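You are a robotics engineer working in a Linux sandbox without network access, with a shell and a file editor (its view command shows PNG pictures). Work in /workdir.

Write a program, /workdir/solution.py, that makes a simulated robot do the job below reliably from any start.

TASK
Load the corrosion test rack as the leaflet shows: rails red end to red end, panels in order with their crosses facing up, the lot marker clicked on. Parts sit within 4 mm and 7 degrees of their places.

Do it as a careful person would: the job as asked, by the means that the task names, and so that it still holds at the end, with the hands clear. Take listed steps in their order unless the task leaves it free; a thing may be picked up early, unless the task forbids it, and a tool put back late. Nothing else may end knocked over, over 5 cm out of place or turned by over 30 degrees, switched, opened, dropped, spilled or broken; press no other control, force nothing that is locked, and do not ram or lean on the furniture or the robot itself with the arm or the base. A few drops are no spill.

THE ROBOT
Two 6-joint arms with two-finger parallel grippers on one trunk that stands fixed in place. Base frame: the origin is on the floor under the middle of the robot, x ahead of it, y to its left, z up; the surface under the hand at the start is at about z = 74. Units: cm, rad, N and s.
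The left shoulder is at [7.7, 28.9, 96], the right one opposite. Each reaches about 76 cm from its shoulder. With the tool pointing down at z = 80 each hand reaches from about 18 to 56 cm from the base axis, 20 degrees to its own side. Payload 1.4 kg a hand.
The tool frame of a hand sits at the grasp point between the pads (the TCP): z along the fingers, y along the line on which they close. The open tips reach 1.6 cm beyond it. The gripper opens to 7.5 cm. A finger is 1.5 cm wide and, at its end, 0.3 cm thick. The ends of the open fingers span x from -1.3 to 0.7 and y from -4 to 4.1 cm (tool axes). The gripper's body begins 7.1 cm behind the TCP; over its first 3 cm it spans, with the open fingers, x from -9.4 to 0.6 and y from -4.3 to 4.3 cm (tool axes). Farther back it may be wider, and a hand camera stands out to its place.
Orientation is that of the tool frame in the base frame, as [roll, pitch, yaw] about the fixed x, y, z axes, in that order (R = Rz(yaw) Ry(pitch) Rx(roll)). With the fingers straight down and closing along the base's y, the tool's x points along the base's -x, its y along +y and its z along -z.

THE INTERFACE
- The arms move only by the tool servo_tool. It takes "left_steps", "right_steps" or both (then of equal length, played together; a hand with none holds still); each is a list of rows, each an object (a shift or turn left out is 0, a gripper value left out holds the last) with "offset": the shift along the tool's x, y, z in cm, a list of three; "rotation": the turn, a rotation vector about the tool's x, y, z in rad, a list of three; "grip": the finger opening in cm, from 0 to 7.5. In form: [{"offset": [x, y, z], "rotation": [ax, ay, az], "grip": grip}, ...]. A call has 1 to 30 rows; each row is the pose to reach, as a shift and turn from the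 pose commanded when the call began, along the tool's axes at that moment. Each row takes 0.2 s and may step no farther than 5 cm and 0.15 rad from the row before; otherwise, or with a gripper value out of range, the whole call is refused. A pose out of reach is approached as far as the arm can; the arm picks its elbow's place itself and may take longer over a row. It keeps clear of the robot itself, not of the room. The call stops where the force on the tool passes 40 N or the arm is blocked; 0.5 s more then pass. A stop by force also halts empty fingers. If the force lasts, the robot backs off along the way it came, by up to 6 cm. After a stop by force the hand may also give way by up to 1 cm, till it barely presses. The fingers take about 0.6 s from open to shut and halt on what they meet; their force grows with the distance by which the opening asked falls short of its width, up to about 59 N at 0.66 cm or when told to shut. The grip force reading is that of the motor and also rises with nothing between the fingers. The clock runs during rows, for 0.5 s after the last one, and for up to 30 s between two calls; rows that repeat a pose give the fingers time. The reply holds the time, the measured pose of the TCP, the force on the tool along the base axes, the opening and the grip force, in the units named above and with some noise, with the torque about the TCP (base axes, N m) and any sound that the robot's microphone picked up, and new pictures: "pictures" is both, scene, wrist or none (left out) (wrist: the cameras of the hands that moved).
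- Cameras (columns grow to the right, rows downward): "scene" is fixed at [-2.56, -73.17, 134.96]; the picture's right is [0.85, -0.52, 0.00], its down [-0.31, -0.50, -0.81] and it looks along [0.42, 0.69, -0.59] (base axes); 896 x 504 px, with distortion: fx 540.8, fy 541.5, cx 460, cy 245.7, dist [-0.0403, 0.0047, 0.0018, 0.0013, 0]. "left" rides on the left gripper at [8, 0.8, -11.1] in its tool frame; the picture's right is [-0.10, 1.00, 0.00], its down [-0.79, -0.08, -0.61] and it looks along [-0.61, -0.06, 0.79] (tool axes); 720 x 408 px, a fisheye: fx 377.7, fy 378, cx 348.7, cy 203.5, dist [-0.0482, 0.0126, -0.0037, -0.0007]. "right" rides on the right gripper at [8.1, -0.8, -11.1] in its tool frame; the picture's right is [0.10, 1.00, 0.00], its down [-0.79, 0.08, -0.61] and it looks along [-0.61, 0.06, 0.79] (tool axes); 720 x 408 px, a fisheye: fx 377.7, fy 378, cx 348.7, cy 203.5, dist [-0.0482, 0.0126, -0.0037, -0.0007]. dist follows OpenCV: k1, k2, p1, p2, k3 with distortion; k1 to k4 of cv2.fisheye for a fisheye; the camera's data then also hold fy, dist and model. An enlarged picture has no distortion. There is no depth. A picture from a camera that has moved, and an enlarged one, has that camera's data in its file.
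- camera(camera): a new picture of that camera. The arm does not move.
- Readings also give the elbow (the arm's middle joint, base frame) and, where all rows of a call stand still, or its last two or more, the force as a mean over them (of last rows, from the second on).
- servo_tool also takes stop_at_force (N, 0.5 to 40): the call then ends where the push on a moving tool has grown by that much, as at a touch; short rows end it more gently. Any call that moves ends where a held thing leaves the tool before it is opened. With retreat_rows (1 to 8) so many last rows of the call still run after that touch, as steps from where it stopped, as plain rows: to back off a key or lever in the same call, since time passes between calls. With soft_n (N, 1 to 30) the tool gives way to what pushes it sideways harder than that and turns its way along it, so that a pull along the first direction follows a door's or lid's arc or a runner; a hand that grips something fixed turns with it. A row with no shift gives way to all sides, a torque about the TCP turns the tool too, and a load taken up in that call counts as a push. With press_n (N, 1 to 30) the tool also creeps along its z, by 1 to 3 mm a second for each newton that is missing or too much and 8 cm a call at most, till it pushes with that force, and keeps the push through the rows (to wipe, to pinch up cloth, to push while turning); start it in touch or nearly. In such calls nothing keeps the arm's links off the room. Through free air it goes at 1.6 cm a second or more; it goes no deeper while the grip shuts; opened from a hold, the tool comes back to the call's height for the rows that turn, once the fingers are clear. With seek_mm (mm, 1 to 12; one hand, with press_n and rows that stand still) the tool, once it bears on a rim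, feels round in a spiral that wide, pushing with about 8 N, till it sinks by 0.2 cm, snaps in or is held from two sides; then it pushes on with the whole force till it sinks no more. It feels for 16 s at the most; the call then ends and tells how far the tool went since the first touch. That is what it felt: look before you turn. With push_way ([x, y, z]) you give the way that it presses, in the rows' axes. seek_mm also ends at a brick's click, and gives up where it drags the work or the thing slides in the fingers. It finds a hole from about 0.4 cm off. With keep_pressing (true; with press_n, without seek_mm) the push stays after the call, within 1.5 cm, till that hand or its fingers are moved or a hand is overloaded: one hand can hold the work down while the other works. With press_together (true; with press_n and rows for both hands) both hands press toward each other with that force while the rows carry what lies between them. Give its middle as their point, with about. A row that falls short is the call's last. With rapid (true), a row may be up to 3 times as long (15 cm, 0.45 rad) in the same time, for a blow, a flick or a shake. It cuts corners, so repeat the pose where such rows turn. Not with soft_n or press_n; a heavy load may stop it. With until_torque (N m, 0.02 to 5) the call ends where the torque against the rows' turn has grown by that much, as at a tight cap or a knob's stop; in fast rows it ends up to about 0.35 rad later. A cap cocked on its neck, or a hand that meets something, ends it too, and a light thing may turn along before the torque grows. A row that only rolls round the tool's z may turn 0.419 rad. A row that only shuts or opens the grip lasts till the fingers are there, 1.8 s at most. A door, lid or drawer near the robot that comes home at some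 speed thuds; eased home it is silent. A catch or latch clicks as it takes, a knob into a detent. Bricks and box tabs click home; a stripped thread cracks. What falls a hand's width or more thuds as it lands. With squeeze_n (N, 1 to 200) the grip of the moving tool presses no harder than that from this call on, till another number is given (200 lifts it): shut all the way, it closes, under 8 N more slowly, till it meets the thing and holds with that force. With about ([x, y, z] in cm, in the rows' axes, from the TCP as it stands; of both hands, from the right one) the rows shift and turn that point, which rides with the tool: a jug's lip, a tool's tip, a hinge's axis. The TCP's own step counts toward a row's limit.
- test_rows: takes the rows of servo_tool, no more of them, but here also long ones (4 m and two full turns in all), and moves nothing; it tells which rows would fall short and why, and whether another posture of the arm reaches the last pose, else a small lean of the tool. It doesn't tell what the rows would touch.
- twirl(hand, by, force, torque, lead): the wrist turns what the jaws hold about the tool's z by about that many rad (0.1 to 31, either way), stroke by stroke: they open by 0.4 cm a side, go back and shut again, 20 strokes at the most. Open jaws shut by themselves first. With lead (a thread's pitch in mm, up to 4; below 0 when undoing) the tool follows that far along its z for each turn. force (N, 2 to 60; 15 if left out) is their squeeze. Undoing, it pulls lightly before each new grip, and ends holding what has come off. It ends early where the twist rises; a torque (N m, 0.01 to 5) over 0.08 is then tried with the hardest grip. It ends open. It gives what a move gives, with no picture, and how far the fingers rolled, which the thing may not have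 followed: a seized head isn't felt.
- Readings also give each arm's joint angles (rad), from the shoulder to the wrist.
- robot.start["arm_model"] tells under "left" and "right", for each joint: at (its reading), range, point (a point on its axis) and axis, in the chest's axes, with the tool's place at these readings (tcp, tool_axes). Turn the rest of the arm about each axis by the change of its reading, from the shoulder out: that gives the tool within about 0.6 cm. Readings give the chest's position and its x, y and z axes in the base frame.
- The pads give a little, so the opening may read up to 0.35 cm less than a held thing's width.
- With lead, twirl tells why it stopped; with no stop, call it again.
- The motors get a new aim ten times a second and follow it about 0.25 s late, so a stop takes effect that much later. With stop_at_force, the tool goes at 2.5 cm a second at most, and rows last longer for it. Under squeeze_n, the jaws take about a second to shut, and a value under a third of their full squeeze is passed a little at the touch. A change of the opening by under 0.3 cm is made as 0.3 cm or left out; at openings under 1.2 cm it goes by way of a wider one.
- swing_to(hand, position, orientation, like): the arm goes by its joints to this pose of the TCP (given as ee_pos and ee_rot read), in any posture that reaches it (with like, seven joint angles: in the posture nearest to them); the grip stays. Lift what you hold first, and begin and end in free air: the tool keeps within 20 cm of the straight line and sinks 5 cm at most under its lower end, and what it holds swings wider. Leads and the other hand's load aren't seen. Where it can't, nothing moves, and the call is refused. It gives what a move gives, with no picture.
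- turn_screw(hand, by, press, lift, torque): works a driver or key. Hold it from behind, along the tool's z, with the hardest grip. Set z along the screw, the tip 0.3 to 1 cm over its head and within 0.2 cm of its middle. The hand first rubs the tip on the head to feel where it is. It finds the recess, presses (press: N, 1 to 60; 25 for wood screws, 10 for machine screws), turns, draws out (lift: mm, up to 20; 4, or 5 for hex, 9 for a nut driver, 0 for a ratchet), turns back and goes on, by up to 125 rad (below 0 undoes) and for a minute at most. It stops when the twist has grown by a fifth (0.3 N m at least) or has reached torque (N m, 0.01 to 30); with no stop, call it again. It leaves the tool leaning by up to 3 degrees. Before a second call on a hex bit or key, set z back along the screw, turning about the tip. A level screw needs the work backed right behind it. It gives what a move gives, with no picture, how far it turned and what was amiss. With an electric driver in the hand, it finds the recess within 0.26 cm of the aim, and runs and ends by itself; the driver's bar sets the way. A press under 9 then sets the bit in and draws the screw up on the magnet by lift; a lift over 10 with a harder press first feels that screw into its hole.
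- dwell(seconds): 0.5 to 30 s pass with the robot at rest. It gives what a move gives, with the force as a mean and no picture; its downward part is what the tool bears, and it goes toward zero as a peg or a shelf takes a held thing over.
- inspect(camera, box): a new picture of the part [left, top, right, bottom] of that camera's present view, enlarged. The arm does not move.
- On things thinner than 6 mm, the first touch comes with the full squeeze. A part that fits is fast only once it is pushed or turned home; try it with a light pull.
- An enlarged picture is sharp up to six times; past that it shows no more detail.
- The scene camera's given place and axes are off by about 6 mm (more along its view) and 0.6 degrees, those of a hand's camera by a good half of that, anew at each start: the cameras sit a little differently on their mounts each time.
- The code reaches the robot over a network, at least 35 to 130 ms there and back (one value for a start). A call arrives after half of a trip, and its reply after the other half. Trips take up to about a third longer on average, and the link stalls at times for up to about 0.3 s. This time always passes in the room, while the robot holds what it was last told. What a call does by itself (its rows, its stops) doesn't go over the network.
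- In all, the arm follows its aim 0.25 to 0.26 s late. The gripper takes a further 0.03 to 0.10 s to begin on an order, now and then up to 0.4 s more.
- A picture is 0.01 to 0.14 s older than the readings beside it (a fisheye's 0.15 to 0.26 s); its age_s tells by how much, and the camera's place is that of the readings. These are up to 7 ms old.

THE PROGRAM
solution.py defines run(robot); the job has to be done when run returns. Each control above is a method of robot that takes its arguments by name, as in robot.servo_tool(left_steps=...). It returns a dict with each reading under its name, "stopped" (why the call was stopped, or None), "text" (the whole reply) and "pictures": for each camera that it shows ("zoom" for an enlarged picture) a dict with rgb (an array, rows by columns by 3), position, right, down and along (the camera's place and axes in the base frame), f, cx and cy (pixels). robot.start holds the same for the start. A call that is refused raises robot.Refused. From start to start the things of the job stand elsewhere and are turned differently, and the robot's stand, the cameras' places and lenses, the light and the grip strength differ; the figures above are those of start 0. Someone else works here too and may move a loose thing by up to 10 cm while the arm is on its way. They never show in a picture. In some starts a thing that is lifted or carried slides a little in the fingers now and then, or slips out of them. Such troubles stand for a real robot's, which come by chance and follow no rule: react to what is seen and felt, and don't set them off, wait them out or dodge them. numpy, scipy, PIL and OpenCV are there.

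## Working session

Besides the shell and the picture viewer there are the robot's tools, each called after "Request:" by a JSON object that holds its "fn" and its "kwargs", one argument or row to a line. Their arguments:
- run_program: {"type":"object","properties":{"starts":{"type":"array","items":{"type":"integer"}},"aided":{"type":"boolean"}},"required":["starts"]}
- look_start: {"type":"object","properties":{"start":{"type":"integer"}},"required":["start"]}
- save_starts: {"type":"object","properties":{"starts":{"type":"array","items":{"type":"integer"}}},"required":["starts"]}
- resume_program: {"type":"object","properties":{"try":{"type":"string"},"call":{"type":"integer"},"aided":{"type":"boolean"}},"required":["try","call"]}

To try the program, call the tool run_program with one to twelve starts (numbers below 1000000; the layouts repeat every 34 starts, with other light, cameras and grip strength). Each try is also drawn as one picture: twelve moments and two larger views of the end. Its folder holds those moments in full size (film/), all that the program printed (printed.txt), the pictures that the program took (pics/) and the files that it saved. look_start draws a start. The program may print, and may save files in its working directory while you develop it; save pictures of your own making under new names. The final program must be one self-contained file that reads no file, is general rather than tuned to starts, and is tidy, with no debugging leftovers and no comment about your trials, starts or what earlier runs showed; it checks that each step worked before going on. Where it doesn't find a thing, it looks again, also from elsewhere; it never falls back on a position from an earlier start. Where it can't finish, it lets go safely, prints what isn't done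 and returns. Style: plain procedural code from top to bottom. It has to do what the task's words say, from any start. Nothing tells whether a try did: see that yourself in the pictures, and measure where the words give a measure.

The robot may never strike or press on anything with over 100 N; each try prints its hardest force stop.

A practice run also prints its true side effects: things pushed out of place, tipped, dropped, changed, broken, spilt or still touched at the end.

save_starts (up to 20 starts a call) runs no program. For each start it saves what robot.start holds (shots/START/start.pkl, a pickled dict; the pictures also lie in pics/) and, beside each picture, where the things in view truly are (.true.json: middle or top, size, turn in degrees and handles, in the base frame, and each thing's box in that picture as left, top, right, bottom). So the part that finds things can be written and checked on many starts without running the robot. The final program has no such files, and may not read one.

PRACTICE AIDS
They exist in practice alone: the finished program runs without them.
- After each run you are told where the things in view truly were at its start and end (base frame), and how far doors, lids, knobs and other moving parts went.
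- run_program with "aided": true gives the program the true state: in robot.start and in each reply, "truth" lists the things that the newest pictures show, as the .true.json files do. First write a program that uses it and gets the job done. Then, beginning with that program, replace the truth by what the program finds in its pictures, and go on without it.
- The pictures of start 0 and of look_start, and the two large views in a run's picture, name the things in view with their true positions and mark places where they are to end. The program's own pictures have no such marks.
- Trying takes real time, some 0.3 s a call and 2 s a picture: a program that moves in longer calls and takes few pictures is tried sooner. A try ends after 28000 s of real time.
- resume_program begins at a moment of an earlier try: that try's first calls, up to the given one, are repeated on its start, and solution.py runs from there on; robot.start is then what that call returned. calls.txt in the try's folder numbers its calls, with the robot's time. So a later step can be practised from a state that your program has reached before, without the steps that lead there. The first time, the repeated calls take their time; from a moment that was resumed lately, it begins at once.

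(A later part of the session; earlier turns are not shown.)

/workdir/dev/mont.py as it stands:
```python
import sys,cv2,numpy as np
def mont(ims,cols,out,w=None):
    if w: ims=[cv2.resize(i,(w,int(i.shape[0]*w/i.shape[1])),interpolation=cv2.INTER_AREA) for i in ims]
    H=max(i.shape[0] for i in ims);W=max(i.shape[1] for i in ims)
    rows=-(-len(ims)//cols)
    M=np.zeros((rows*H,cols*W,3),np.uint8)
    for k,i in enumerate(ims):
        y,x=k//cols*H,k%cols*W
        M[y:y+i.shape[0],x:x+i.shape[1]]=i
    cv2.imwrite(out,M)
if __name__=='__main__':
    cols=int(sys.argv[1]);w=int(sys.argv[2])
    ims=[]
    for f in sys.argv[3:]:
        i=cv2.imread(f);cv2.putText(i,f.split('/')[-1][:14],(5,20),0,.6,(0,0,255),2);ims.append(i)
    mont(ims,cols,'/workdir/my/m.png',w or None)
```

```bash
cd /workdir && cat src/70_plan.py; cat dev/lib.py dev/t10.py dev/dbg.py dev/mock0.py
```

```text
# ---------------------------------------------------------------- choosing grasps

HOVER = 5.5  # how far from a grasp or a seat the straight approach begins
TIP = FINGER[0][0]
HANDOVER_COST, REGRASP_COST = 4.0, 3.0


def grasp_rows(kind):
    """Grasps as: the point gripped, the closing line, the approach, how far the tips pass the point, width and cost."""
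    def fan(point, closing, first, second, tilts, depth, width, cost):
        return [(point, sign * closing, np.cos(t) * first + np.sin(t) * second, depth, width, cost + 0.6 * t * t * (kind != 'marker'))
                for t in np.radians(tilts) for sign in (1, -1)]

    rows = []
    if kind == 'base':
        for x in (-4, 0, 4):
            rows += fan((x, 0, 2.5), Y, -Z, X, (-30, -15, 0, 15, 30), 0.75, 6.55, 0.1 * abs(x))
    if kind == 'rail':
        for x in -8.47 + 2.897 * np.arange(7):
            rows += fan((x, 0, 1.95), Y, -Z, X, range(-45, 46, 15), 0.75, 0.8, 0.008 * x * x)
            for side in (1, -1):
                rows += fan((x - 0.3, 0, 1.5), Z, side * Y, X, (-20, 0, 20), 0.1, 3.0, 0.5 + 0.015 * x * x)
    if kind == 'panel':
        for y in (-1.3, 0, 1.3):
            rows += fan((0, y, 6.4), X, -Z, Y, range(-60, 61, 15), 0.75, 0.3, 0.15 * abs(y))
            rows += fan((0, y, 1.1), X, Z, Y, (-45, 0, 45), 0.75, 0.3, 0.3)
        rows += fan((0, 0, 6.4), Y, -Z, X, range(-60, 61, 15), 0.75, 5.0, 0.7)
        for side in (1, -1):
            rows += fan((0, -1.4 * side, 2), X, side * Y, Z, (-30, 0, 30), 0.75, 0.3, 0.3)
            for z in (1.5, 3.75):
                rows += fan((0, 0, z), Y, side * X, Z, (0,), 0.05, 5.0, 1.2)
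    if kind == 'marker':
        for depth in (0.35, 0.65):
            rows += fan((0, 0, 0.15), Y, -Z, X, [0, 15, 30, 38, 46, 54, 62, 75, 90, 105, 120, 135, 150], depth, 1.8, 0.65 - depth)
    return rows


def grasps_of(kind):
    def make():
        rows = grasp_rows(kind)
        poses = [from_axes(closing, way, point + (depth - TIP) * way) for point, closing, way, depth, _, _ in rows]
        return np.array(poses), np.array([row[4] for row in rows]), np.array([row[5] for row in rows])
    return cached(('grasps', kind), make)


def wide_opening(width):
    return min(7.5, width + 1.8)


def release_opening(width):
    return min(7.5, max(width + 0.65, 1.2))


def way_out(pose):
    """The direction in which a thing leaves its place: along its slot, or straight up."""
    return np.where(pose[..., 2:3, 2] > 0.7, pose[..., :3, 2], Z)


def reach_costs(hand, name, poses, grasps, widths, opening):
    """For each pose of a thing and each grasp, the cost of the straight approach; infinite where it is not possible."""
    path = shifted((poses[:, None] @ grasps)[:, :, None], way_out(poses)[:, None, None] * np.array([[0], [2.5], [HOVER]]))
    joints, room = solve(hand, path)
    room, gaps = room.min(-1), np.full(room.shape[:2], -1.0)
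    near = (room > -0.06) & (path[:, :, 0, 2, 2] < 0)
    room[~near] = -1
    if near.any():
        room[near] = solve(hand, reading_for(hand, path[near]))[1].min(-1)
    for width in set(widths):
        some = (room > 0.035) & (widths == width)
        if some.any():
            gaps[some] = box_gaps(*arm_balls(hand, joints[some], hand_balls(opening(width))), obstacles([name])).min(-1)
    return np.where(gaps > 0.02, 0.07 / np.maximum(room, 0.01) + 0.05 / (np.maximum(gaps, 0) + 0.08), np.inf)


def in_hand_view(points):
    """Whether points, given in the tool frame, show in the hand's camera beside the shut fingers."""
    angle = np.arctan2(8 - points[..., 0], points[..., 2] + 11.1)
    return (angle > 0.17) & ((angle < 0.5) | (np.abs(points[..., 1]) > 2))


def blind_costs(kind, grasps):
    """What it costs that a grasp hides from the camera the corners that go in first."""
    corners = {'rail': [(-10, 0, 0), (10, 0, 0)], 'panel': [(0, -2.5, 0), (0, 2.5, 0), (0, 0, 0)]}.get(kind)
    return 1.5 * ~in_hand_view(apply(inv(grasps), corners)).any(1) if corners else np.zeros(len(grasps))


def pick_leans(thing):
    """Ways in which a resting thing may give as the fingers shut on it, each with its cost."""
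    if thing['kind'] == 'rail':
        leans = np.array([0, -0.1, 0.1, -0.2, 0.2])
        return frame(turn=leans[:, None] * X), 7 * np.abs(leans)
    if thing['kind'] == 'marker' and abs(thing['pose'][2, 2]) > 0.7:
        return frame(turn=np.arange(8)[:, None] * np.pi / 4 * Z), np.zeros(8)
    return np.eye(4)[None], np.zeros(1)


def clear_on_board(name, poses, gap):
    """Which poses of a thing lie well on the board and clear of all that stands on it."""
    kind = kind_of(name)
    balls = part_balls(kind, np.eye(4))
    feet = [(x, y, 0) for x in (-11.43, 11.43) for y in (-2.42, 2.42)] if kind == 'base' else balls[:, :3]
    standing = [(pose, half) for pose, half in obstacles([name]) if pose[2, 3] + half[2] > BOARD_Z + 0.3]
    on_board = (np.abs(apply(inv(THINGS['board']['pose']) @ poses, feet)[..., :2]) < np.array([16, 35]) - gap).all((1, 2))
    return on_board & (box_gaps(apply(poses, balls[:, :3]), balls[:, 3], standing) > gap)


def free_rests(name, count):
    """Poses in which a rail or the marker can be set down on the board."""
    turn, height = RESTS[kind_of(name)][0]
    tries = RANDOM.uniform((-15, -33, -np.pi), (12, 33, np.pi), (3000, 3))
    poses = THINGS['board']['pose'] @ frame(tries * (1, 1, 0), tries * Z) @ frame(height * Z, turn)
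    near = np.minimum(*(norm(poses[:, :2, 3] - arm_axis(hand)[:2], axis=1) for hand in HANDS)) < 50
    return poses[near & clear_on_board(name, poses, 1.2 if name in RAILS else 2.5)][:count]


def seats_of(name):
    """The poses, in the frame of the base, in which a part is rightly placed."""
    if name in RAILS:
        taken = [(inv(THINGS['base']['pose']) @ THINGS[other]['pose'])[1, 3]
                 for other in RAILS if other != name and other in THINGS and THINGS[other]['seated']]
        return np.array([seat_pose(name, side) for side in (1, -1) if not any(y * side > 0 for y in taken)])
    return seat_pose(name) @ frame(turn=np.arange(24 if name == 'marker' else 1)[:, None] * np.pi / 12 * Z)


def meeting_poses(kind):
    """Poses in which a part might be handed over."""
    def make():
        places = RANDOM.uniform((26, -14, 90), (46, 14, 104), (2500, 3))
        turns = Rotation.from_quat(RANDOM.normal(size=(2500, 4))).as_rotvec()
        return frame(places, turns) @ frame(-shape(kind)['points'].mean(0))
    return cached(('meetings', kind), make)


def meeting_room(hand, kind, grasps):
    tools = meeting_poses(kind)[:, None] @ grasps
    return np.minimum(solve(hand, tools)[1], solve(hand, tools @ frame(-HOVER * Z))[1]).T


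def hand_gaps(grasps, widths, holder, holder_width):
    """The gap between the holding hand and another that comes in with each of the grasps."""
    held = hand_balls(release_opening(holder_width))
    gaps = np.zeros(len(grasps))
    for width in set(widths):
        balls = hand_balls(wide_opening(width))
        centres = apply(inv(holder) @ grasps[widths == width], balls[:, :3]).astype(np.float32)
        gaps[widths == width] = ball_gaps((centres, balls[:, 3]), (held[:, :3].astype(np.float32), held[:, 3]))
    return gaps


def handover_costs(giver, kind, holds, hold_widths):
    """For each hold of the giver and each grasp of the other hand, the cost of a handover."""
    grasps, widths, _ = grasps_of(kind)
    taker = cached(('room', kind, OTHER[giver]), lambda: meeting_room(OTHER[giver], kind, grasps))
    chances = (meeting_room(giver, kind, holds) > 0.15).astype(np.float32) @ (taker > 0.15).astype(np.float32).T
    gaps = np.array([hand_gaps(grasps, widths, hold, width) for hold, width in zip(holds, hold_widths)])
    return np.where((chances > 0) & (gaps > 0.6), HANDOVER_COST + 3 / (chances + 1) + 1 / np.maximum(gaps, 0.6), np.inf)


def meeting_for(giver, name, grasp, width):
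    """The best pose of a held part for handing it to the other hand, or None."""
    thing, taker = THINGS[name], OTHER[giver]
    hold, poses = inv(thing['hold']), meeting_poses(thing['kind'])
    for noise in (0.15, 0.08):
        room = np.minimum.reduce([solve(hand, poses @ tool @ frame(-back * Z))[1]
                                  for hand, tool in ((giver, hold), (taker, grasp)) for back in (0, HOVER)])
        best = poses[np.argsort(-room)[:20]]
        poses = moved(np.repeat(best, 15, 0), RANDOM.normal(size=(300, 6)) * noise * [15, 15, 15, 1, 1, 1])
    worth = []
    for pose in best:
        (own_joints, own_room), (joints, room) = solve(giver, pose @ hold), solve(taker, pose @ grasp @ frame([[0, 0, 0], -HOVER * Z]))
        own, other = arm_balls(giver, own_joints, carried_balls(giver)), arm_balls(taker, joints, hand_balls(wide_opening(width)))
        gap = min(box_gaps(*own, obstacles()), box_gaps(*other, obstacles()).min(), ball_gaps(other, (own[0][-9:], own[1][-9:])).min(),
                  min(ball_gaps(own, (centres[-9:], other[1][-9:])) for centres in other[0]))
        worth.append(min(own_room, room.min(), 0.1 * (gap - 1.5)))
    return best[np.argmax(worth)] if max(worth) > 0.07 else None


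def plan(name, goals):
    """The next step that brings a thing nearer to one of the goal poses.

    Works back from the goal: what each grasp of each hand still costs, with up to two changes of grip."""
    thing = THINGS[name]
    kind, holder = thing['kind'], thing['hand']
    grasps, widths, costs = grasps_of(kind)
    count = len(grasps)
    if holder:
        grasps, widths, costs = np.concatenate([grasps, [inv(thing['hold'])]]), np.append(widths, thing['width']), np.append(costs, 0)
    placing = {hand: reach_costs(hand, name, goals, grasps, widths, release_opening) + blind_costs(kind, grasps) for hand in HANDS}
    left = {hand: placing[hand].min(0) for hand in HANDS}
    if holder:
        first = {hand: np.where((np.arange(count + 1) == count) & (hand == holder), 0, np.inf)[None] for hand in HANDS}
        options = [(left[holder][-1], 'place', goals[placing[holder][:, -1].argmin()], None)]
    else:
        leans, lean_costs = pick_leans(thing)
        first = {hand: reach_costs(hand, name, thing['pose'] @ leans, grasps, widths, wide_opening) + lean_costs[:, None] + costs
                 for hand in HANDS}
    rests, handing = None, None
    for changes in (1, 2):
        if min((first[hand] + left[hand]).min() for hand in HANDS) < 2 + changes * REGRASP_COST or kind == 'base':
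            break
        after = dict(left)
        if kind != 'panel':
            if rests is None:
                rests = free_rests(name, 60)
                resting = {hand: reach_costs(hand, name, rests, grasps, widths, wide_opening) for hand in HANDS} if len(rests) else {}
            for hand in resting:
                onward = np.minimum(*((resting[next_hand] + costs + after[next_hand])[:, :count].min(1) for next_hand in HANDS))
                total = resting[hand] + onward[:, None] + REGRASP_COST
                left[hand] = np.minimum(left[hand], total.min(0))
                if hand == holder:
                    options.append((total[:, -1].min(), 'rest', rests[total[:, -1].argmin()], None))
        if kind != 'marker' and min((first[hand] + left[hand]).min() for hand in HANDS) > 2 + changes * HANDOVER_COST:
            if handing is None:
                handing = {hand: cached(('handing', kind, hand), lambda: handover_costs(hand, kind, grasps[:count], widths[:count]))
                           for hand in HANDS}
                if holder:
                    handing = {hand: np.vstack([handing[hand], handover_costs(hand, kind, grasps[-1:], widths[-1:])]) for hand in HANDS}
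            for hand in HANDS:
                total = handing[hand] + (costs + after[OTHER[hand]])[:count]
                left[hand] = np.minimum(left[hand], total.min(1))
                if hand == holder:
                    options += [(total[-1, k], 'hand over', grasps[k], widths[k]) for k in np.argsort(total[-1])[:6]]
    if not holder:
        hand = min(HANDS, key=lambda hand: (first[hand] + left[hand]).min())
        total = first[hand] + left[hand] + RANDOM.uniform(0, 0.05 + 0.4 * STATE['setbacks'], first[hand].shape)
        lean, k = np.unravel_index(total.argmin(), total.shape)
        if np.isfinite(total[lean, k]):
            return dict(do='pick', hand=hand, grasp=grasps[k], lean=leans[lean], width=widths[k], cost=total[lean, k])
    for cost, action, pose, width in sorted(options, key=lambda option: option[0]) if holder else []:
        if np.isfinite(cost) and action != 'hand over':
            return dict(do=action, hand=holder, goal=pose, cost=cost)
        meeting = meeting_for(holder, name, pose, width) if np.isfinite(cost) else None
        if meeting is not None:
            return dict(do=action, hand=holder, goal=meeting, grasp=pose, width=width, cost=cost)
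    raise Stuck('no way to bring the %s to its place' % name)


def steady_poses():
    """The nearest poses in which the base stands with all its feet on the board."""
    base = THINGS['base']['pose']
    flat = frame((*base[:2, 3], BOARD_Z), np.arctan2(base[1, 0], base[0, 0]) * Z)
    changes = RANDOM.uniform(-1, 1, (4000, 6)) * RANDOM.uniform(0, 1, (4000, 1)) * (10, 10, 0, 0, 0, 0.4)
    poses = moved(np.tile(flat, (4000, 1, 1)), changes[np.argsort(norm(changes * (1, 1, 1, 1, 1, 8), axis=1))])
    return poses[clear_on_board('base', poses, 0.5)][:5]


def base_is_steady():
    feet = apply(THINGS['base']['pose'], [(x, y, 0) for x in (-11.5, 11.5) for y in (-2.5, 2.5)])
    return (np.abs(feet[:, 2] - ground(feet)) < 0.3).all() and THINGS['base']['pose'][2, 2] > 0.999


def vantage(hand, target, facing=Z):
    """A tool pose from which the hand's camera has a clear view of a point, best along a given normal, or None."""
    ways = unit(RANDOM.normal(size=(3000, 3)) * (1, 1, 0.5) + 1.5 * Z)
    distances = RANDOM.uniform(20, 45, 3000)
    sideways = unit(np.cross(ways, RANDOM.normal(size=(3000, 3))))
    cameras = frame(target + ways * distances[:, None])
    cameras[:, :3, :3] = np.stack([sideways, np.cross(sideways, ways), -ways], -1)
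    tools = cameras @ frame(turn=-0.25 * X) @ inv(ARMS[hand]['mount'])
    joints, room = solve(hand, tools)
    costs = distances / 15 + 1.5 * (1 - np.abs(ways @ facing)) + 0.2 * np.abs(joints[:, 5]) + RANDOM.uniform(0, 0.3, 3000)
    fair = np.nonzero((room > 0.12) & (tools[:, 2, 3] > 88))[0]
    fair = fair[np.argsort(costs[fair])[:60]]
    if len(fair):
        bodies = list(THINGS.values()) + [dict(shape=shape('chest'), pose=np.eye(4))]
        fair = fair[(free_space(hand, joints[fair]) > 2.5) & (cast(target + 3 * Z, ways[fair], bodies)[0] > distances[fair])]
    return tools[fair[0]] if len(fair) else None
import glob,json,pickle,sys,time,re
sys.path.insert(0,'/workdir/dev')
from mont import mont
for f in sorted(glob.glob('/workdir/src/*.py')): exec(compile(open(f).read(),f,'exec'))
np.set_printoptions(precision=2,suppress=True,linewidth=170)
def truth_list(s):
    T={}
    for c in ['scene','right','left']:
        for t in json.load(open(f'/workdir/shots/{s}/pics/000_{c}.true.json'))['things']: T[(t['name'],tuple(t['centre']))]=t
    return list(T.values())
def truth_things(L):
    W={};rails=list(RAILS)
    def P(t,dz,extra=np.eye(4)): return frame(t['centre'],np.radians(t['yaw'])*Z)@extra@frame((0,0,-dz))
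    for t in L:
        n=t['name']
        if 'rack base' in n: W['base']=('base',P(t,2.2,frame(turn=-np.radians(t['tilt'])*X)))
        elif 'rail' in n: W[rails.pop(0)]=('rail',P(t,1.5,frame(turn=np.radians(t['tilt'])*X)))
        elif 'test panel' in n: W[n.split()[0]]=('panel',P(t,3.7))
        elif 'marker' in n: W['marker']=('marker',P(t,0,frame(turn=-np.radians(t['tilt'])*X)@frame(turn=Z*np.pi/2)))
        elif 'leaflet' in n: W['leaflet']=('leaflet',frame((*t['centre'][:2],74),np.radians(t['yaw']+90)*Z)@frame((-9.65,0,0)))
    if all(p in W for p in PANELS):
        A=np.array([complex(*h) for h in PANEL_HOLDERS]);B=np.array([complex(*W[p][1][:2,3]) for p in PANELS])
        r=((B-B.mean())*np.conj(A-A.mean())).sum();r/=abs(r);c=B.mean()-r*A.mean()
        W['board']=('board',frame((c.real,c.imag,BOARD_Z),np.angle(r)*Z))
        if 'leaflet' not in W: W['leaflet']=('leaflet',W['board'][1]@frame((21,0,-1.2)))
    return {n:dict(kind=k,pose=p,hand=None) for n,(k,p) in W.items()}
def log(*a,**k): pass
def setup(st):
    ARMS.clear();THINGS.clear()
    for h in HANDS: ARMS[h]=dict(normal=np.eye(22),sum=np.zeros(22),model=np.zeros(22),fix=np.eye(4),rest=np.zeros(6))
    note(st)
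def load_truth(s):
    W=truth_things(truth_list(s))
    for t in W.values():t['shape']=shape(t['kind'])
    return W
def draw(v,movers=None,col=(0,255,0),scale=1):
    im=cv2.resize(v['rgb'][:,:,::-1],None,fx=scale,fy=scale,interpolation=cv2.INTER_CUBIC);p=visible_edges(v,movers or list(THINGS.values()))[0]
    for u in (project(v,p)+.5)*scale-.5: cv2.circle(im,(int(u[0]*16+.5),int(u[1]*16+.5)),14,col,-1,cv2.LINE_AA,4)
    return im
def loadpic(f):
    p=json.load(open(f[:-4]+'.json'));p['rgb']=cv2.imread(f)[:,:,::-1].copy();return p
exec(open('/workdir/dev/lib.py').read())
def desc(st,name):
    t=''
    if 'grasp' in st:
        g=st['grasp'];t='%s%d'%({.3:'f',.8:'f',5:'e',3:'t',1.8:'',6.55:''}[st['width']],round(np.degrees(np.arccos(-g[2,2]))))
        if 'lean' in st and name in RAILS and st['lean'][1,2]:t+='~%d'%abs(np.degrees(st['lean'][1,2]))
    return {'pick':st['hand'][0].upper(),'place':'','rest':'_','hand over':'>'}[st['do']]+t
for s in map(int,sys.argv[1:]):
    t0=time.time();st=pickle.load(open(f'shots/{s}/start.pkl','rb'));setup(st);STATE['setbacks']=0
    for n,t in load_truth(s).items():THINGS[n]=new_thing(n,t['pose'])
    THINGS['marker']['pose']=frame(THINGS['marker']['pose'][:3,3],RANDOM.uniform(0,6.3)*Z)@frame(turn=np.pi/2*Y)
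    out=[]
    for name in ('base',)*(not base_is_steady())+RAILS+PANELS+('marker',):
        th=THINGS[name];txt='';goals=steady_poses() if name=='base' else THINGS['base']['pose']@seats_of(name)
        for k in range(8):
            try:p=plan(name,goals)
            except Stuck:txt+='!!!';th.update(pose=goals[0],hand=None,seated=True);break
            txt+=desc(p,name)
            if k==0:c=p['cost']
            if p['do']=='pick':th.update(hand=p['hand'],hold=inv(p['grasp']),width=p['width']);ARMS[p['hand']]['opening']=p['width']
            elif p['do']=='hand over':th.update(hand=OTHER[p['hand']],hold=inv(p['grasp']),width=p['width']);ARMS[th['hand']]['opening']=p['width']
            else:
                if name=='base':txt+='base%.1f'%apart(th['pose'],p['goal'])[0]
                th.update(hand=None,pose=p['goal'],seated=p['do']=='place' and name!='base')
                if p['do']=='place':break
        out.append(txt)
    print(s,*out,'%.0fs'%(time.time()-t0),flush=True)
import pickle as _pk, time as _tm
np.set_printoptions(precision=2, suppress=True, linewidth=200)
_LOG = {}
def log(*a, reply=None):
    if 'f' not in _LOG: _LOG['f'] = open('log.txt', 'a'); _LOG['n'] = 0
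    if reply is not None:
        _LOG['t'] = reply.get('time', _LOG.get('t', 0))
        _LOG['text'] = reply.get('text')
    print('%6.1f' % _LOG.get('t', 0), *[round(float(x), 2) if isinstance(x, (float, np.floating)) else x for x in a], file=_LOG['f'], flush=True)
import pickle,sys,os
os.chdir('/workdir/my');exec(open('/workdir/solution.py').read())
class R:
    start=pickle.load(open('/workdir/shots/14/start.pkl','rb'));start['truth']=[dict(name='zinc',centre=[47.5,-41,79])]
    def servo_tool(s,**k):
        r=dict(stopped=None,text='')
        for h in HANDS:
            if h+'_steps' in k:
                row=k[h+'_steps'][-1];P=ARMS[h]['read']@frame(row.get('offset',(0,0,0)),row.get('rotation',(0,0,0)));assert solve(h,P)[1]>0
                r.update({h+'_ee_pos':P[:3,3],h+'_ee_rot':Rotation.from_matrix(P[:3,:3]).as_euler('xyz'),h+'_opening':row.get('grip',ARMS[h]['opening']),h+'_wrist_force':[0,0,0],h+'_gripper_force':0})
        return r
try:run(R());print("ok")
except Stuck:
    import traceback;tb=sys.exc_info()[2]
    while tb.tb_next:tb=tb.tb_next
    L=tb.tb_frame.f_locals;print(L["start"],L["end"],L["room"],L["goal"])
```

```bash
cd /workdir && cat dev/x2.py | head -120; cat dev/t9.py; sed -n 95,115p src/60_find.py | head -5; grep -n "def spots_of" -A18 src/60_find.py; head -c 3000 layouts.txt
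```

```text
def init(robot):
    STATE['robot']=robot
    for h in HANDS: ARMS[h]=dict(normal=np.eye(22),sum=np.zeros(22),model=np.zeros(22),fix=np.eye(4),rest=np.zeros(6))
    note(robot.start)
def run(robot):
    init(robot);h='right'
    down=lambda p,yaw,tilt=0: frame(p,tilt*X)@frame(turn=yaw*Z)@np.diag([-1.,1,-1,1])
    travel('left',down((20,55,98),1.0))
    G=down((46,-30,88),0);travel(h,G);C=[G.copy()]
    def go(offs,tag):
        rows=[dict(offset=(C[0][:3,:3].T@np.array(o,float)).tolist()) for o in offs]
        note(robot.servo_tool(right_steps=rows));C[0]=shifted(C[0],offs[-1])
        log('RES',tag,'err mm',10*(ARMS[h]['read']-C[0])[:3,3],'dq mrad',np.round(1000*(solve(h,ARMS[h]['read'])[0]-solve(h,C[0])[0]),0))
    for k in range(3):go([(0,0,0)]*3,'hold')
    for k in range(2):note(robot.dwell(seconds=3));log('RES dwell',10*(ARMS[h]['read']-C[0])[:3,3])
    for k in range(5):go([(0,.4,.5),(0,.8,1),(0,.8,1),(0,.4,.5),(0,0,0),(0,0,0)],'outback')
    for k in range(8):go([(0,.05,0)]*2,'y+.5mm')
    for k in range(6):go([(0,-.05,0)]*2,'y-.5mm')
    for k in range(8):go([(.05,0,0)]*2,'x+.5mm')
    for k in range(6):go([(0,0,-.1*i) for i in range(1,6)]+[(0,0,-.5)],'z-5mm')
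exec(open('/workdir/dev/lib.py').read())
LOGS=[]
def log(*a,**k): LOGS.append(' '.join(str(round(float(x),2)) if isinstance(x,(float,np.floating)) else str(x) for x in a))
for s in map(int,sys.argv[2:]):
    t0=time.time();LOGS.clear();st=pickle.load(open(f'shots/{s}/start.pkl','rb'));setup(st);W=load_truth(s)
    V=[make_view(c,st['pictures'][c],given_pose(st['pictures'][c])) for c in('scene','left','right')]
    if not spot_board(V):print(s,'NO BOARD',LOGS);continue
    out=[LOGS[0].split(']')[0][6:]];S=W['board']['pose']@inv(THINGS['board']['pose']);out.append('b%.1f'%apart(W['board']['pose'],THINGS['board']['pose'])[0])
    V=[v for v in V if align_camera(v,doubt_of(.8,.04 if v['fisheye'] else .012))>.5];out.append('v%d'%len(V))
    spot_leaflet(V);out.append('leaf'+LOGS[-1].split()[1]+('/%.1f'%apart(S@THINGS['leaflet']['pose'],W['leaflet']['pose'])[0] if any('leaflet' in t['name'] for t in truth_list(s)) else ''))
    spot_in_holders(V)
    for n in('base',)+RAILS+('marker',):spot(n,V)
    for n in('base',)+RAILS+PANELS+('marker',):
        if n not in THINGS:out.append('MISSING-'+n);continue
        t=THINGS[n];read_marks(V,t);P=S@t['pose'];c=lambda p:apply(p,[t['shape']['points'].mean(0)])[0]
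        Q=min((W[m]['pose'] for m in(RAILS if n in RAILS else [n])),key=lambda q:norm(c(q)-c(P)))
        d=norm(c(P)-c(Q));a=np.degrees(apart(P,Q)[1] if n!='marker' else np.arccos(P[:3,2]@Q[:3,2]))
        if d>.3 or (a>3 and n!='marker' and t.get('sure',True)):out.append('%s:%.1f/%.0f%s'%(n,d,a,'' if t.get('sure',True) else '?'))
    print(s,*out,'%.0fs'%(time.time()-t0),flush=True)
    if sys.argv[1]=='v':print(*LOGS,sep='\n');mont([draw(v) for v in V],2,'my/m.png')
    grid, bodies = pixel_grid(view, 3), scene_of(view)
    depth, _, paint, owner = cast(view['pose'][:3, 3], rays_of(view, grid.reshape(-1, 2)), bodies)
    paint = np.where(paint == 'coat', np.array([body['name'] for body in bodies])[owner], paint)
    local = apply(inv(THINGS['board']['pose']), on_plane(view, grid.reshape(-1, 2), BOARD_Z))
    paint = np.where(owner < 0, np.where((np.abs(local[:, :2]) > (32, 52)).any(1), 'paper', 'table'), paint)
45:def spots_of(thing):
46-    """Points on a thing's surface, with their normals and paints."""
47-    def make():
48-        found, corners = [], thing['shape']['points']
49-        for origin in 100 * unit(np.array(block(-1, 1, -1.1, 1.1, -1.2, 1.2) + list(np.eye(3)) + list(-np.eye(3)))):
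50-            rays = unit(RANDOM.uniform(corners.min(0), corners.max(0), (24, 3)) - origin)
51-            depth, normal, paint, owner = cast(origin, rays, [dict(shape=thing['shape'], pose=np.eye(4))])
52-            found.append([part[owner == 0] for part in (origin + rays * depth[:, None], normal, paint)])
53-        return [np.concatenate(parts) for parts in zip(*found)]
54-    points, normals, paints = cached(('spots', thing['kind']), make)
55-    return points, normals, np.where(paints == 'coat', thing['name'], paints)
56-
57-
58-def showing(view, thing, points, normals):
59-    """The pixels of points on a thing, and which of them can be seen."""
60-    points, origin = apply(thing['pose'], points), view['pose'][:3, 3]
61-    pixels, rays = project(view, points), unit(points - origin)
62-    facing = (normals @ thing['pose'][:3, :3].T * rays).sum(1) < -0.2
63-    return pixels, facing & inside(view, pixels) & (cast(origin, rays, scene_of(view, [thing]))[0] > norm(points - origin, axis=1) - 0.1)
--- 0
   black oxide test panel [49.7, -32.1, 78.9] [0.3, 5.0, 7.5] 180.0 0
   blue painted test pane [43.0, 14.0, 78.9] [0.3, 5.0, 7.5] 180.0 0
   copper plated test pan [50.0, 5.9, 78.9] [0.3, 5.0, 7.5] 0.0 0
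   corrosion test kit boa [39.8, -13.0, 75.3] [70.0, 32.0, 2.6] -90.0 0
   green painted test pan [36.0, 6.0, 78.9] [0.3, 5.0, 7.5] 180.0 0
   leaflet                [72.1, -8.9, 87.3] [42.0, 19.3, 26.5] -99.0 0
   lot marker             [27.3, -44.2, 76.1] [1.8, 1.8, 2.6] -47.0 90
   panel rack base        [41.8, -13.0, 77.4] [25.0, 6.6, 4.4] -90.0 0
   slotted rail           [28.3, -15.3, 76.7] [20.0, 0.8, 3.0] -78.0 0
   slotted rail           [58.6, -8.6, 74.4] [20.0, 0.8, 3.0] 82.0 90
   yellow painted test pa [35.7, -32.0, 78.9] [0.3, 5.0, 7.5] 0.0 0
   zinc plated test panel [42.6, -40.0, 78.9] [0.3, 5.0, 7.5] 180.0 0
   others: ['red banana plug', 'yellow banana plug']
--- 1
   black oxide test panel [55.2, -28.1, 78.9] [0.3, 5.0, 7.5] 179.0 0
   blue painted test pane [48.7, 18.0, 78.9] [0.3, 5.0, 7.5] 179.0 0
   copper plated test pan [55.6, 9.9, 78.9] [0.3, 5.0, 7.5] -1.0 0
   green painted test pan [41.6, 10.1, 78.9] [0.3, 5.0, 7.5] 179.0 0
   lot marker             [43.9, -34.7, 76.1] [1.8, 1.8, 2.6] 103.0 90
   panel rack base        [47.4, -9.0, 77.4] [25.0, 6.6, 4.4] -91.0 0
   slotted rail           [37.9, -8.9, 76.7] [20.0, 0.8, 3.0] -91.0 0
   slotted rail           [56.9, -9.1, 76.7] [20.0, 0.8, 3.0] 89.0 0
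   yellow painted test pa [41.2, -27.9, 78.9] [0.3, 5.0, 7.5] -1.0 0
   zinc plated test panel [48.1, -36.0, 78.9] [0.3, 5.0, 7.5] 179.0 0
   others: ['black banana plug', 'red banana plug', 'yellow banana plug']
--- 2
   black oxide test panel [50.4, -38.2, 78.9] [0.3, 5.0, 7.5] -179.0 0
   blue painted test pane [43.0, 7.8, 78.9] [0.3, 5.0, 7.5] -179.0 0
   copper plated test pan [50.0, -0.2, 78.9] [0.3, 5.0, 7.5] 1.0 0
   corrosion test kit boa [40.2, -19.3, 75.3] [70.0, 32.0, 2.6] -89.0 0
   green painted test pan [36.0, -0.3, 78.9] [0.3, 5.0, 7.5] -179.0 0
   leaflet                [71.0, -10.9, 87.3] [42.0, 19.3, 26.5] -85.0 0
   lot marker             [28.5, -39.3, 76.1] [1.8, 1.8, 2.6] 97.0 90
   panel rack base        [42.2, -19.2, 77.4] [25.0, 6.6, 4.4] -89.0 0
   slotted rail           [32.7, -19.3, 76.7] [20.0, 0.8, 3.0] -89.0 0
   slotted rail           [51.7, -19.2, 76.7] [20.0, 0.8, 3.0] 91.0 0
   yellow painted test pa [36.4, -38.3, 78.9] [0.3, 5.0, 7.5] 1.0 0
   zinc plated test panel [43.5, -46.2, 78.9] [0.3, 5.0, 7.5] -179.0 0
   others: ['red banana plug', 'yellow banana plug']
--- 3
   black oxide test panel [59.7, -33.7, 78.9] [0.3, 5.0, 7.5] -179.0 0
   blue painted test pane [52.1, 12.2, 78.9] [0.3, 5.0, 7.5] -179.0 0
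   copper plated test pan [59.2, 4.3, 78.9] [0.3, 5.0, 7.5] 1.0 0
   corrosion test kit boa [49.4, -14.9, 75.3] [70.0, 32.0, 2.6] -89.0 0
   green painted test pan [45.2, 4.1, 78.9] [0.3, 5.0, 7.5] -179.0 0
   lot marker             [44.0, -39.5, 76.1] [1.8, 1.8, 2.6] -134.0 90
 
```

View /workdir/start0/pics/000_scene.png

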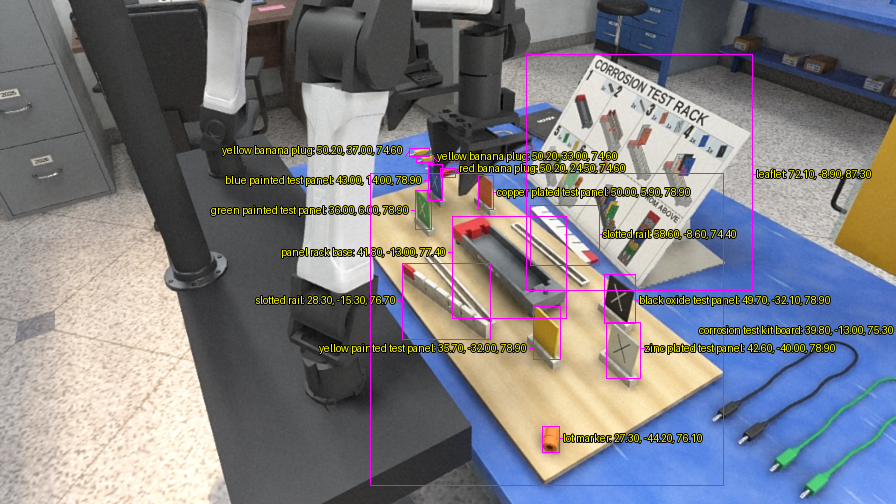

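```bash
cd /workdir && ls runs; df -h . | tail -1; grep RES runs/009*/log.txt | cut -c1-110 | head -60; ls runs/009*; ls runs/009*/pics | head
```

```text
003_start26
004_start26
005_start29
006_start10
006_start14
006_start25
006_start32
007_start14
007_start25
008_start14
008_start25
009_start14
/dev/vda        252G  1.9G   80G   3% /
   7.8 RES hold err mm [-1.  -0.9  2.8] dq mrad [-1. -6. -1.  7.  2. -2.]
   7.8 RES hold err mm [-1.  -0.9  2.7] dq mrad [-1. -6. -0.  6.  2. -2.]
   7.8 RES hold err mm [-1.  -0.9  2.7] dq mrad [-1. -6. -0.  6.  2. -2.]
   7.8 RES dwell [-1.1 -0.9  2.6]
   7.8 RES dwell [-1.1 -0.9  2.5]
   7.8 RES outback err mm [ 0.8 -0.1  1.5] dq mrad [  0.   3. -10.   8.   2.   0.]
   7.8 RES outback err mm [0.6 0.6 0.7] dq mrad [  2.   4. -10.   8.   2.   3.]
   7.8 RES outback err mm [ 0.2 -0.4  0.8] dq mrad [-0.  0. -4.  3.  2. -1.]
   7.8 RES outback err mm [ 0.1 -0.1 -0.1] dq mrad [ 0.  3. -4.  3.  2.  0.]
   7.8 RES outback err mm [0.2 0.1 0.2] dq mrad [ 1.  1. -2.  1.  2.  0.]
   7.8 RES y+.5mm err mm [ 0.1 -0.5  0.2] dq mrad [-1.  0. -1.  1.  2.  1.]
   7.8 RES y+.5mm err mm [ 0.2 -0.2  0.5] dq mrad [ 0.  1. -3.  2.  2. -0.]
   7.8 RES y+.5mm err mm [-0.5 -0.  -0.2] dq mrad [ 1.  0.  1.  1.  2. -1.]
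   7.8 RES y+.5mm err mm [-0.5 -0.1 -0.3] dq mrad [ 1.  0.  1.  1.  2. -1.]
   7.8 RES y+.5mm err mm [-0.5 -0.6 -0.3] dq mrad [-1.  0.  1.  1.  2. -2.]
   7.8 RES y+.5mm err mm [-0.5 -0.5 -0.1] dq mrad [-0.  0.  1.  1.  2. -4.]
   7.8 RES y+.5mm err mm [-0.5 -0.8 -0.1] dq mrad [-1.  0.  1.  1.  2. -4.]
   7.8 RES y+.5mm err mm [-1.   0.3 -0.6] dq mrad [ 2.  0.  2.  1.  2. -2.]
   7.8 RES y-.5mm err mm [-1.1  0.1 -0.7] dq mrad [ 1. -0.  4.  0.  2. -1.]
   7.8 RES y-.5mm err mm [-1.1  0.6 -0.7] dq mrad [2. 0. 4. 0. 2. 1.]
   7.8 RES y-.5mm err mm [-1.  -0.3 -0.5] dq mrad [ 0. -1.  4. -0.  3. -0.]
   7.8 RES y-.5mm err mm [-0.9 -0.2 -0.6] dq mrad [ 0. -0.  3. -0.  3.  2.]
   7.8 RES y-.5mm err mm [-0.9  0.3 -0.6] dq mrad [ 1. -0.  3. -0.  3.  3.]
   7.8 RES y-.5mm err mm [-0.9 -0.3 -0.6] dq mrad [ 0. -0.  3. -0.  3.  2.]
   7.8 RES x+.5mm err mm [-0.7 -0.1 -0.6] dq mrad [ 1. -2.  5. -3.  3.  0.]
   7.8 RES x+.5mm err mm [ 0.8 -0.1  0.6] dq mrad [ 0.  1. -4.  1.  2.  1.]
   7.8 RES x+.5mm err mm [ 0.2  0.  -0.2] dq mrad [ 1.  1. -1. -0.  2.  1.]
   7.8 RES x+.5mm err mm [-0.1  0.5 -0.5] dq mrad [ 2. -0.  2. -2.  2.  0.]
   7.8 RES x+.5mm err mm [ 0.5  0.  -0.2] dq mrad [ 1.  0.  0. -2.  2.  1.]
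   7.8 RES x+.5mm err mm [0.3 0.  0.3] dq mrad [ 1. -2.  2. -3.  2.  1.]
   7.8 RES x+.5mm err mm [-0.2 -0.1  0.3] dq mrad [ 0. -3.  4. -3.  2.  1.]
   7.8 RES x+.5mm err mm [-0.4 -0.1  0. ] dq mrad [ 0. -4.  7. -5.  2.  1.]
   7.8 RES z-5mm err mm [-0.6  0.4  1.7] dq mrad [ 2. -4. -0.  4.  2.  0.]
   7.8 RES z-5mm err mm [ 0.4 -0.1  0.5] dq mrad [ 0.  1. -4.  3.  2.  1.]
   7.8 RES z-5mm err mm [-0.8 -0.2  0.8] dq mrad [ 0. -4.  4.  0.  2.  1.]
   7.8 RES z-5mm err mm [-0.6  0.  -0.2] dq mrad [ 1. -0.  2.  1.  2.  1.]
   7.8 RES z-5mm err mm [-0.7 -0.5  1.1] dq mrad [-1. -2. -1.  5.  2.  0.]
   7.8 RES z-5mm err mm [0.  0.1 0.6] dq mrad [ 1. -1. -1.  2.  2. -1.]
calls.txt
film
film.png
log.txt
pics
printed.txt
solution.py
000_left.json
000_left.png
000_right.json
000_right.png
000_scene.json
000_scene.png
```

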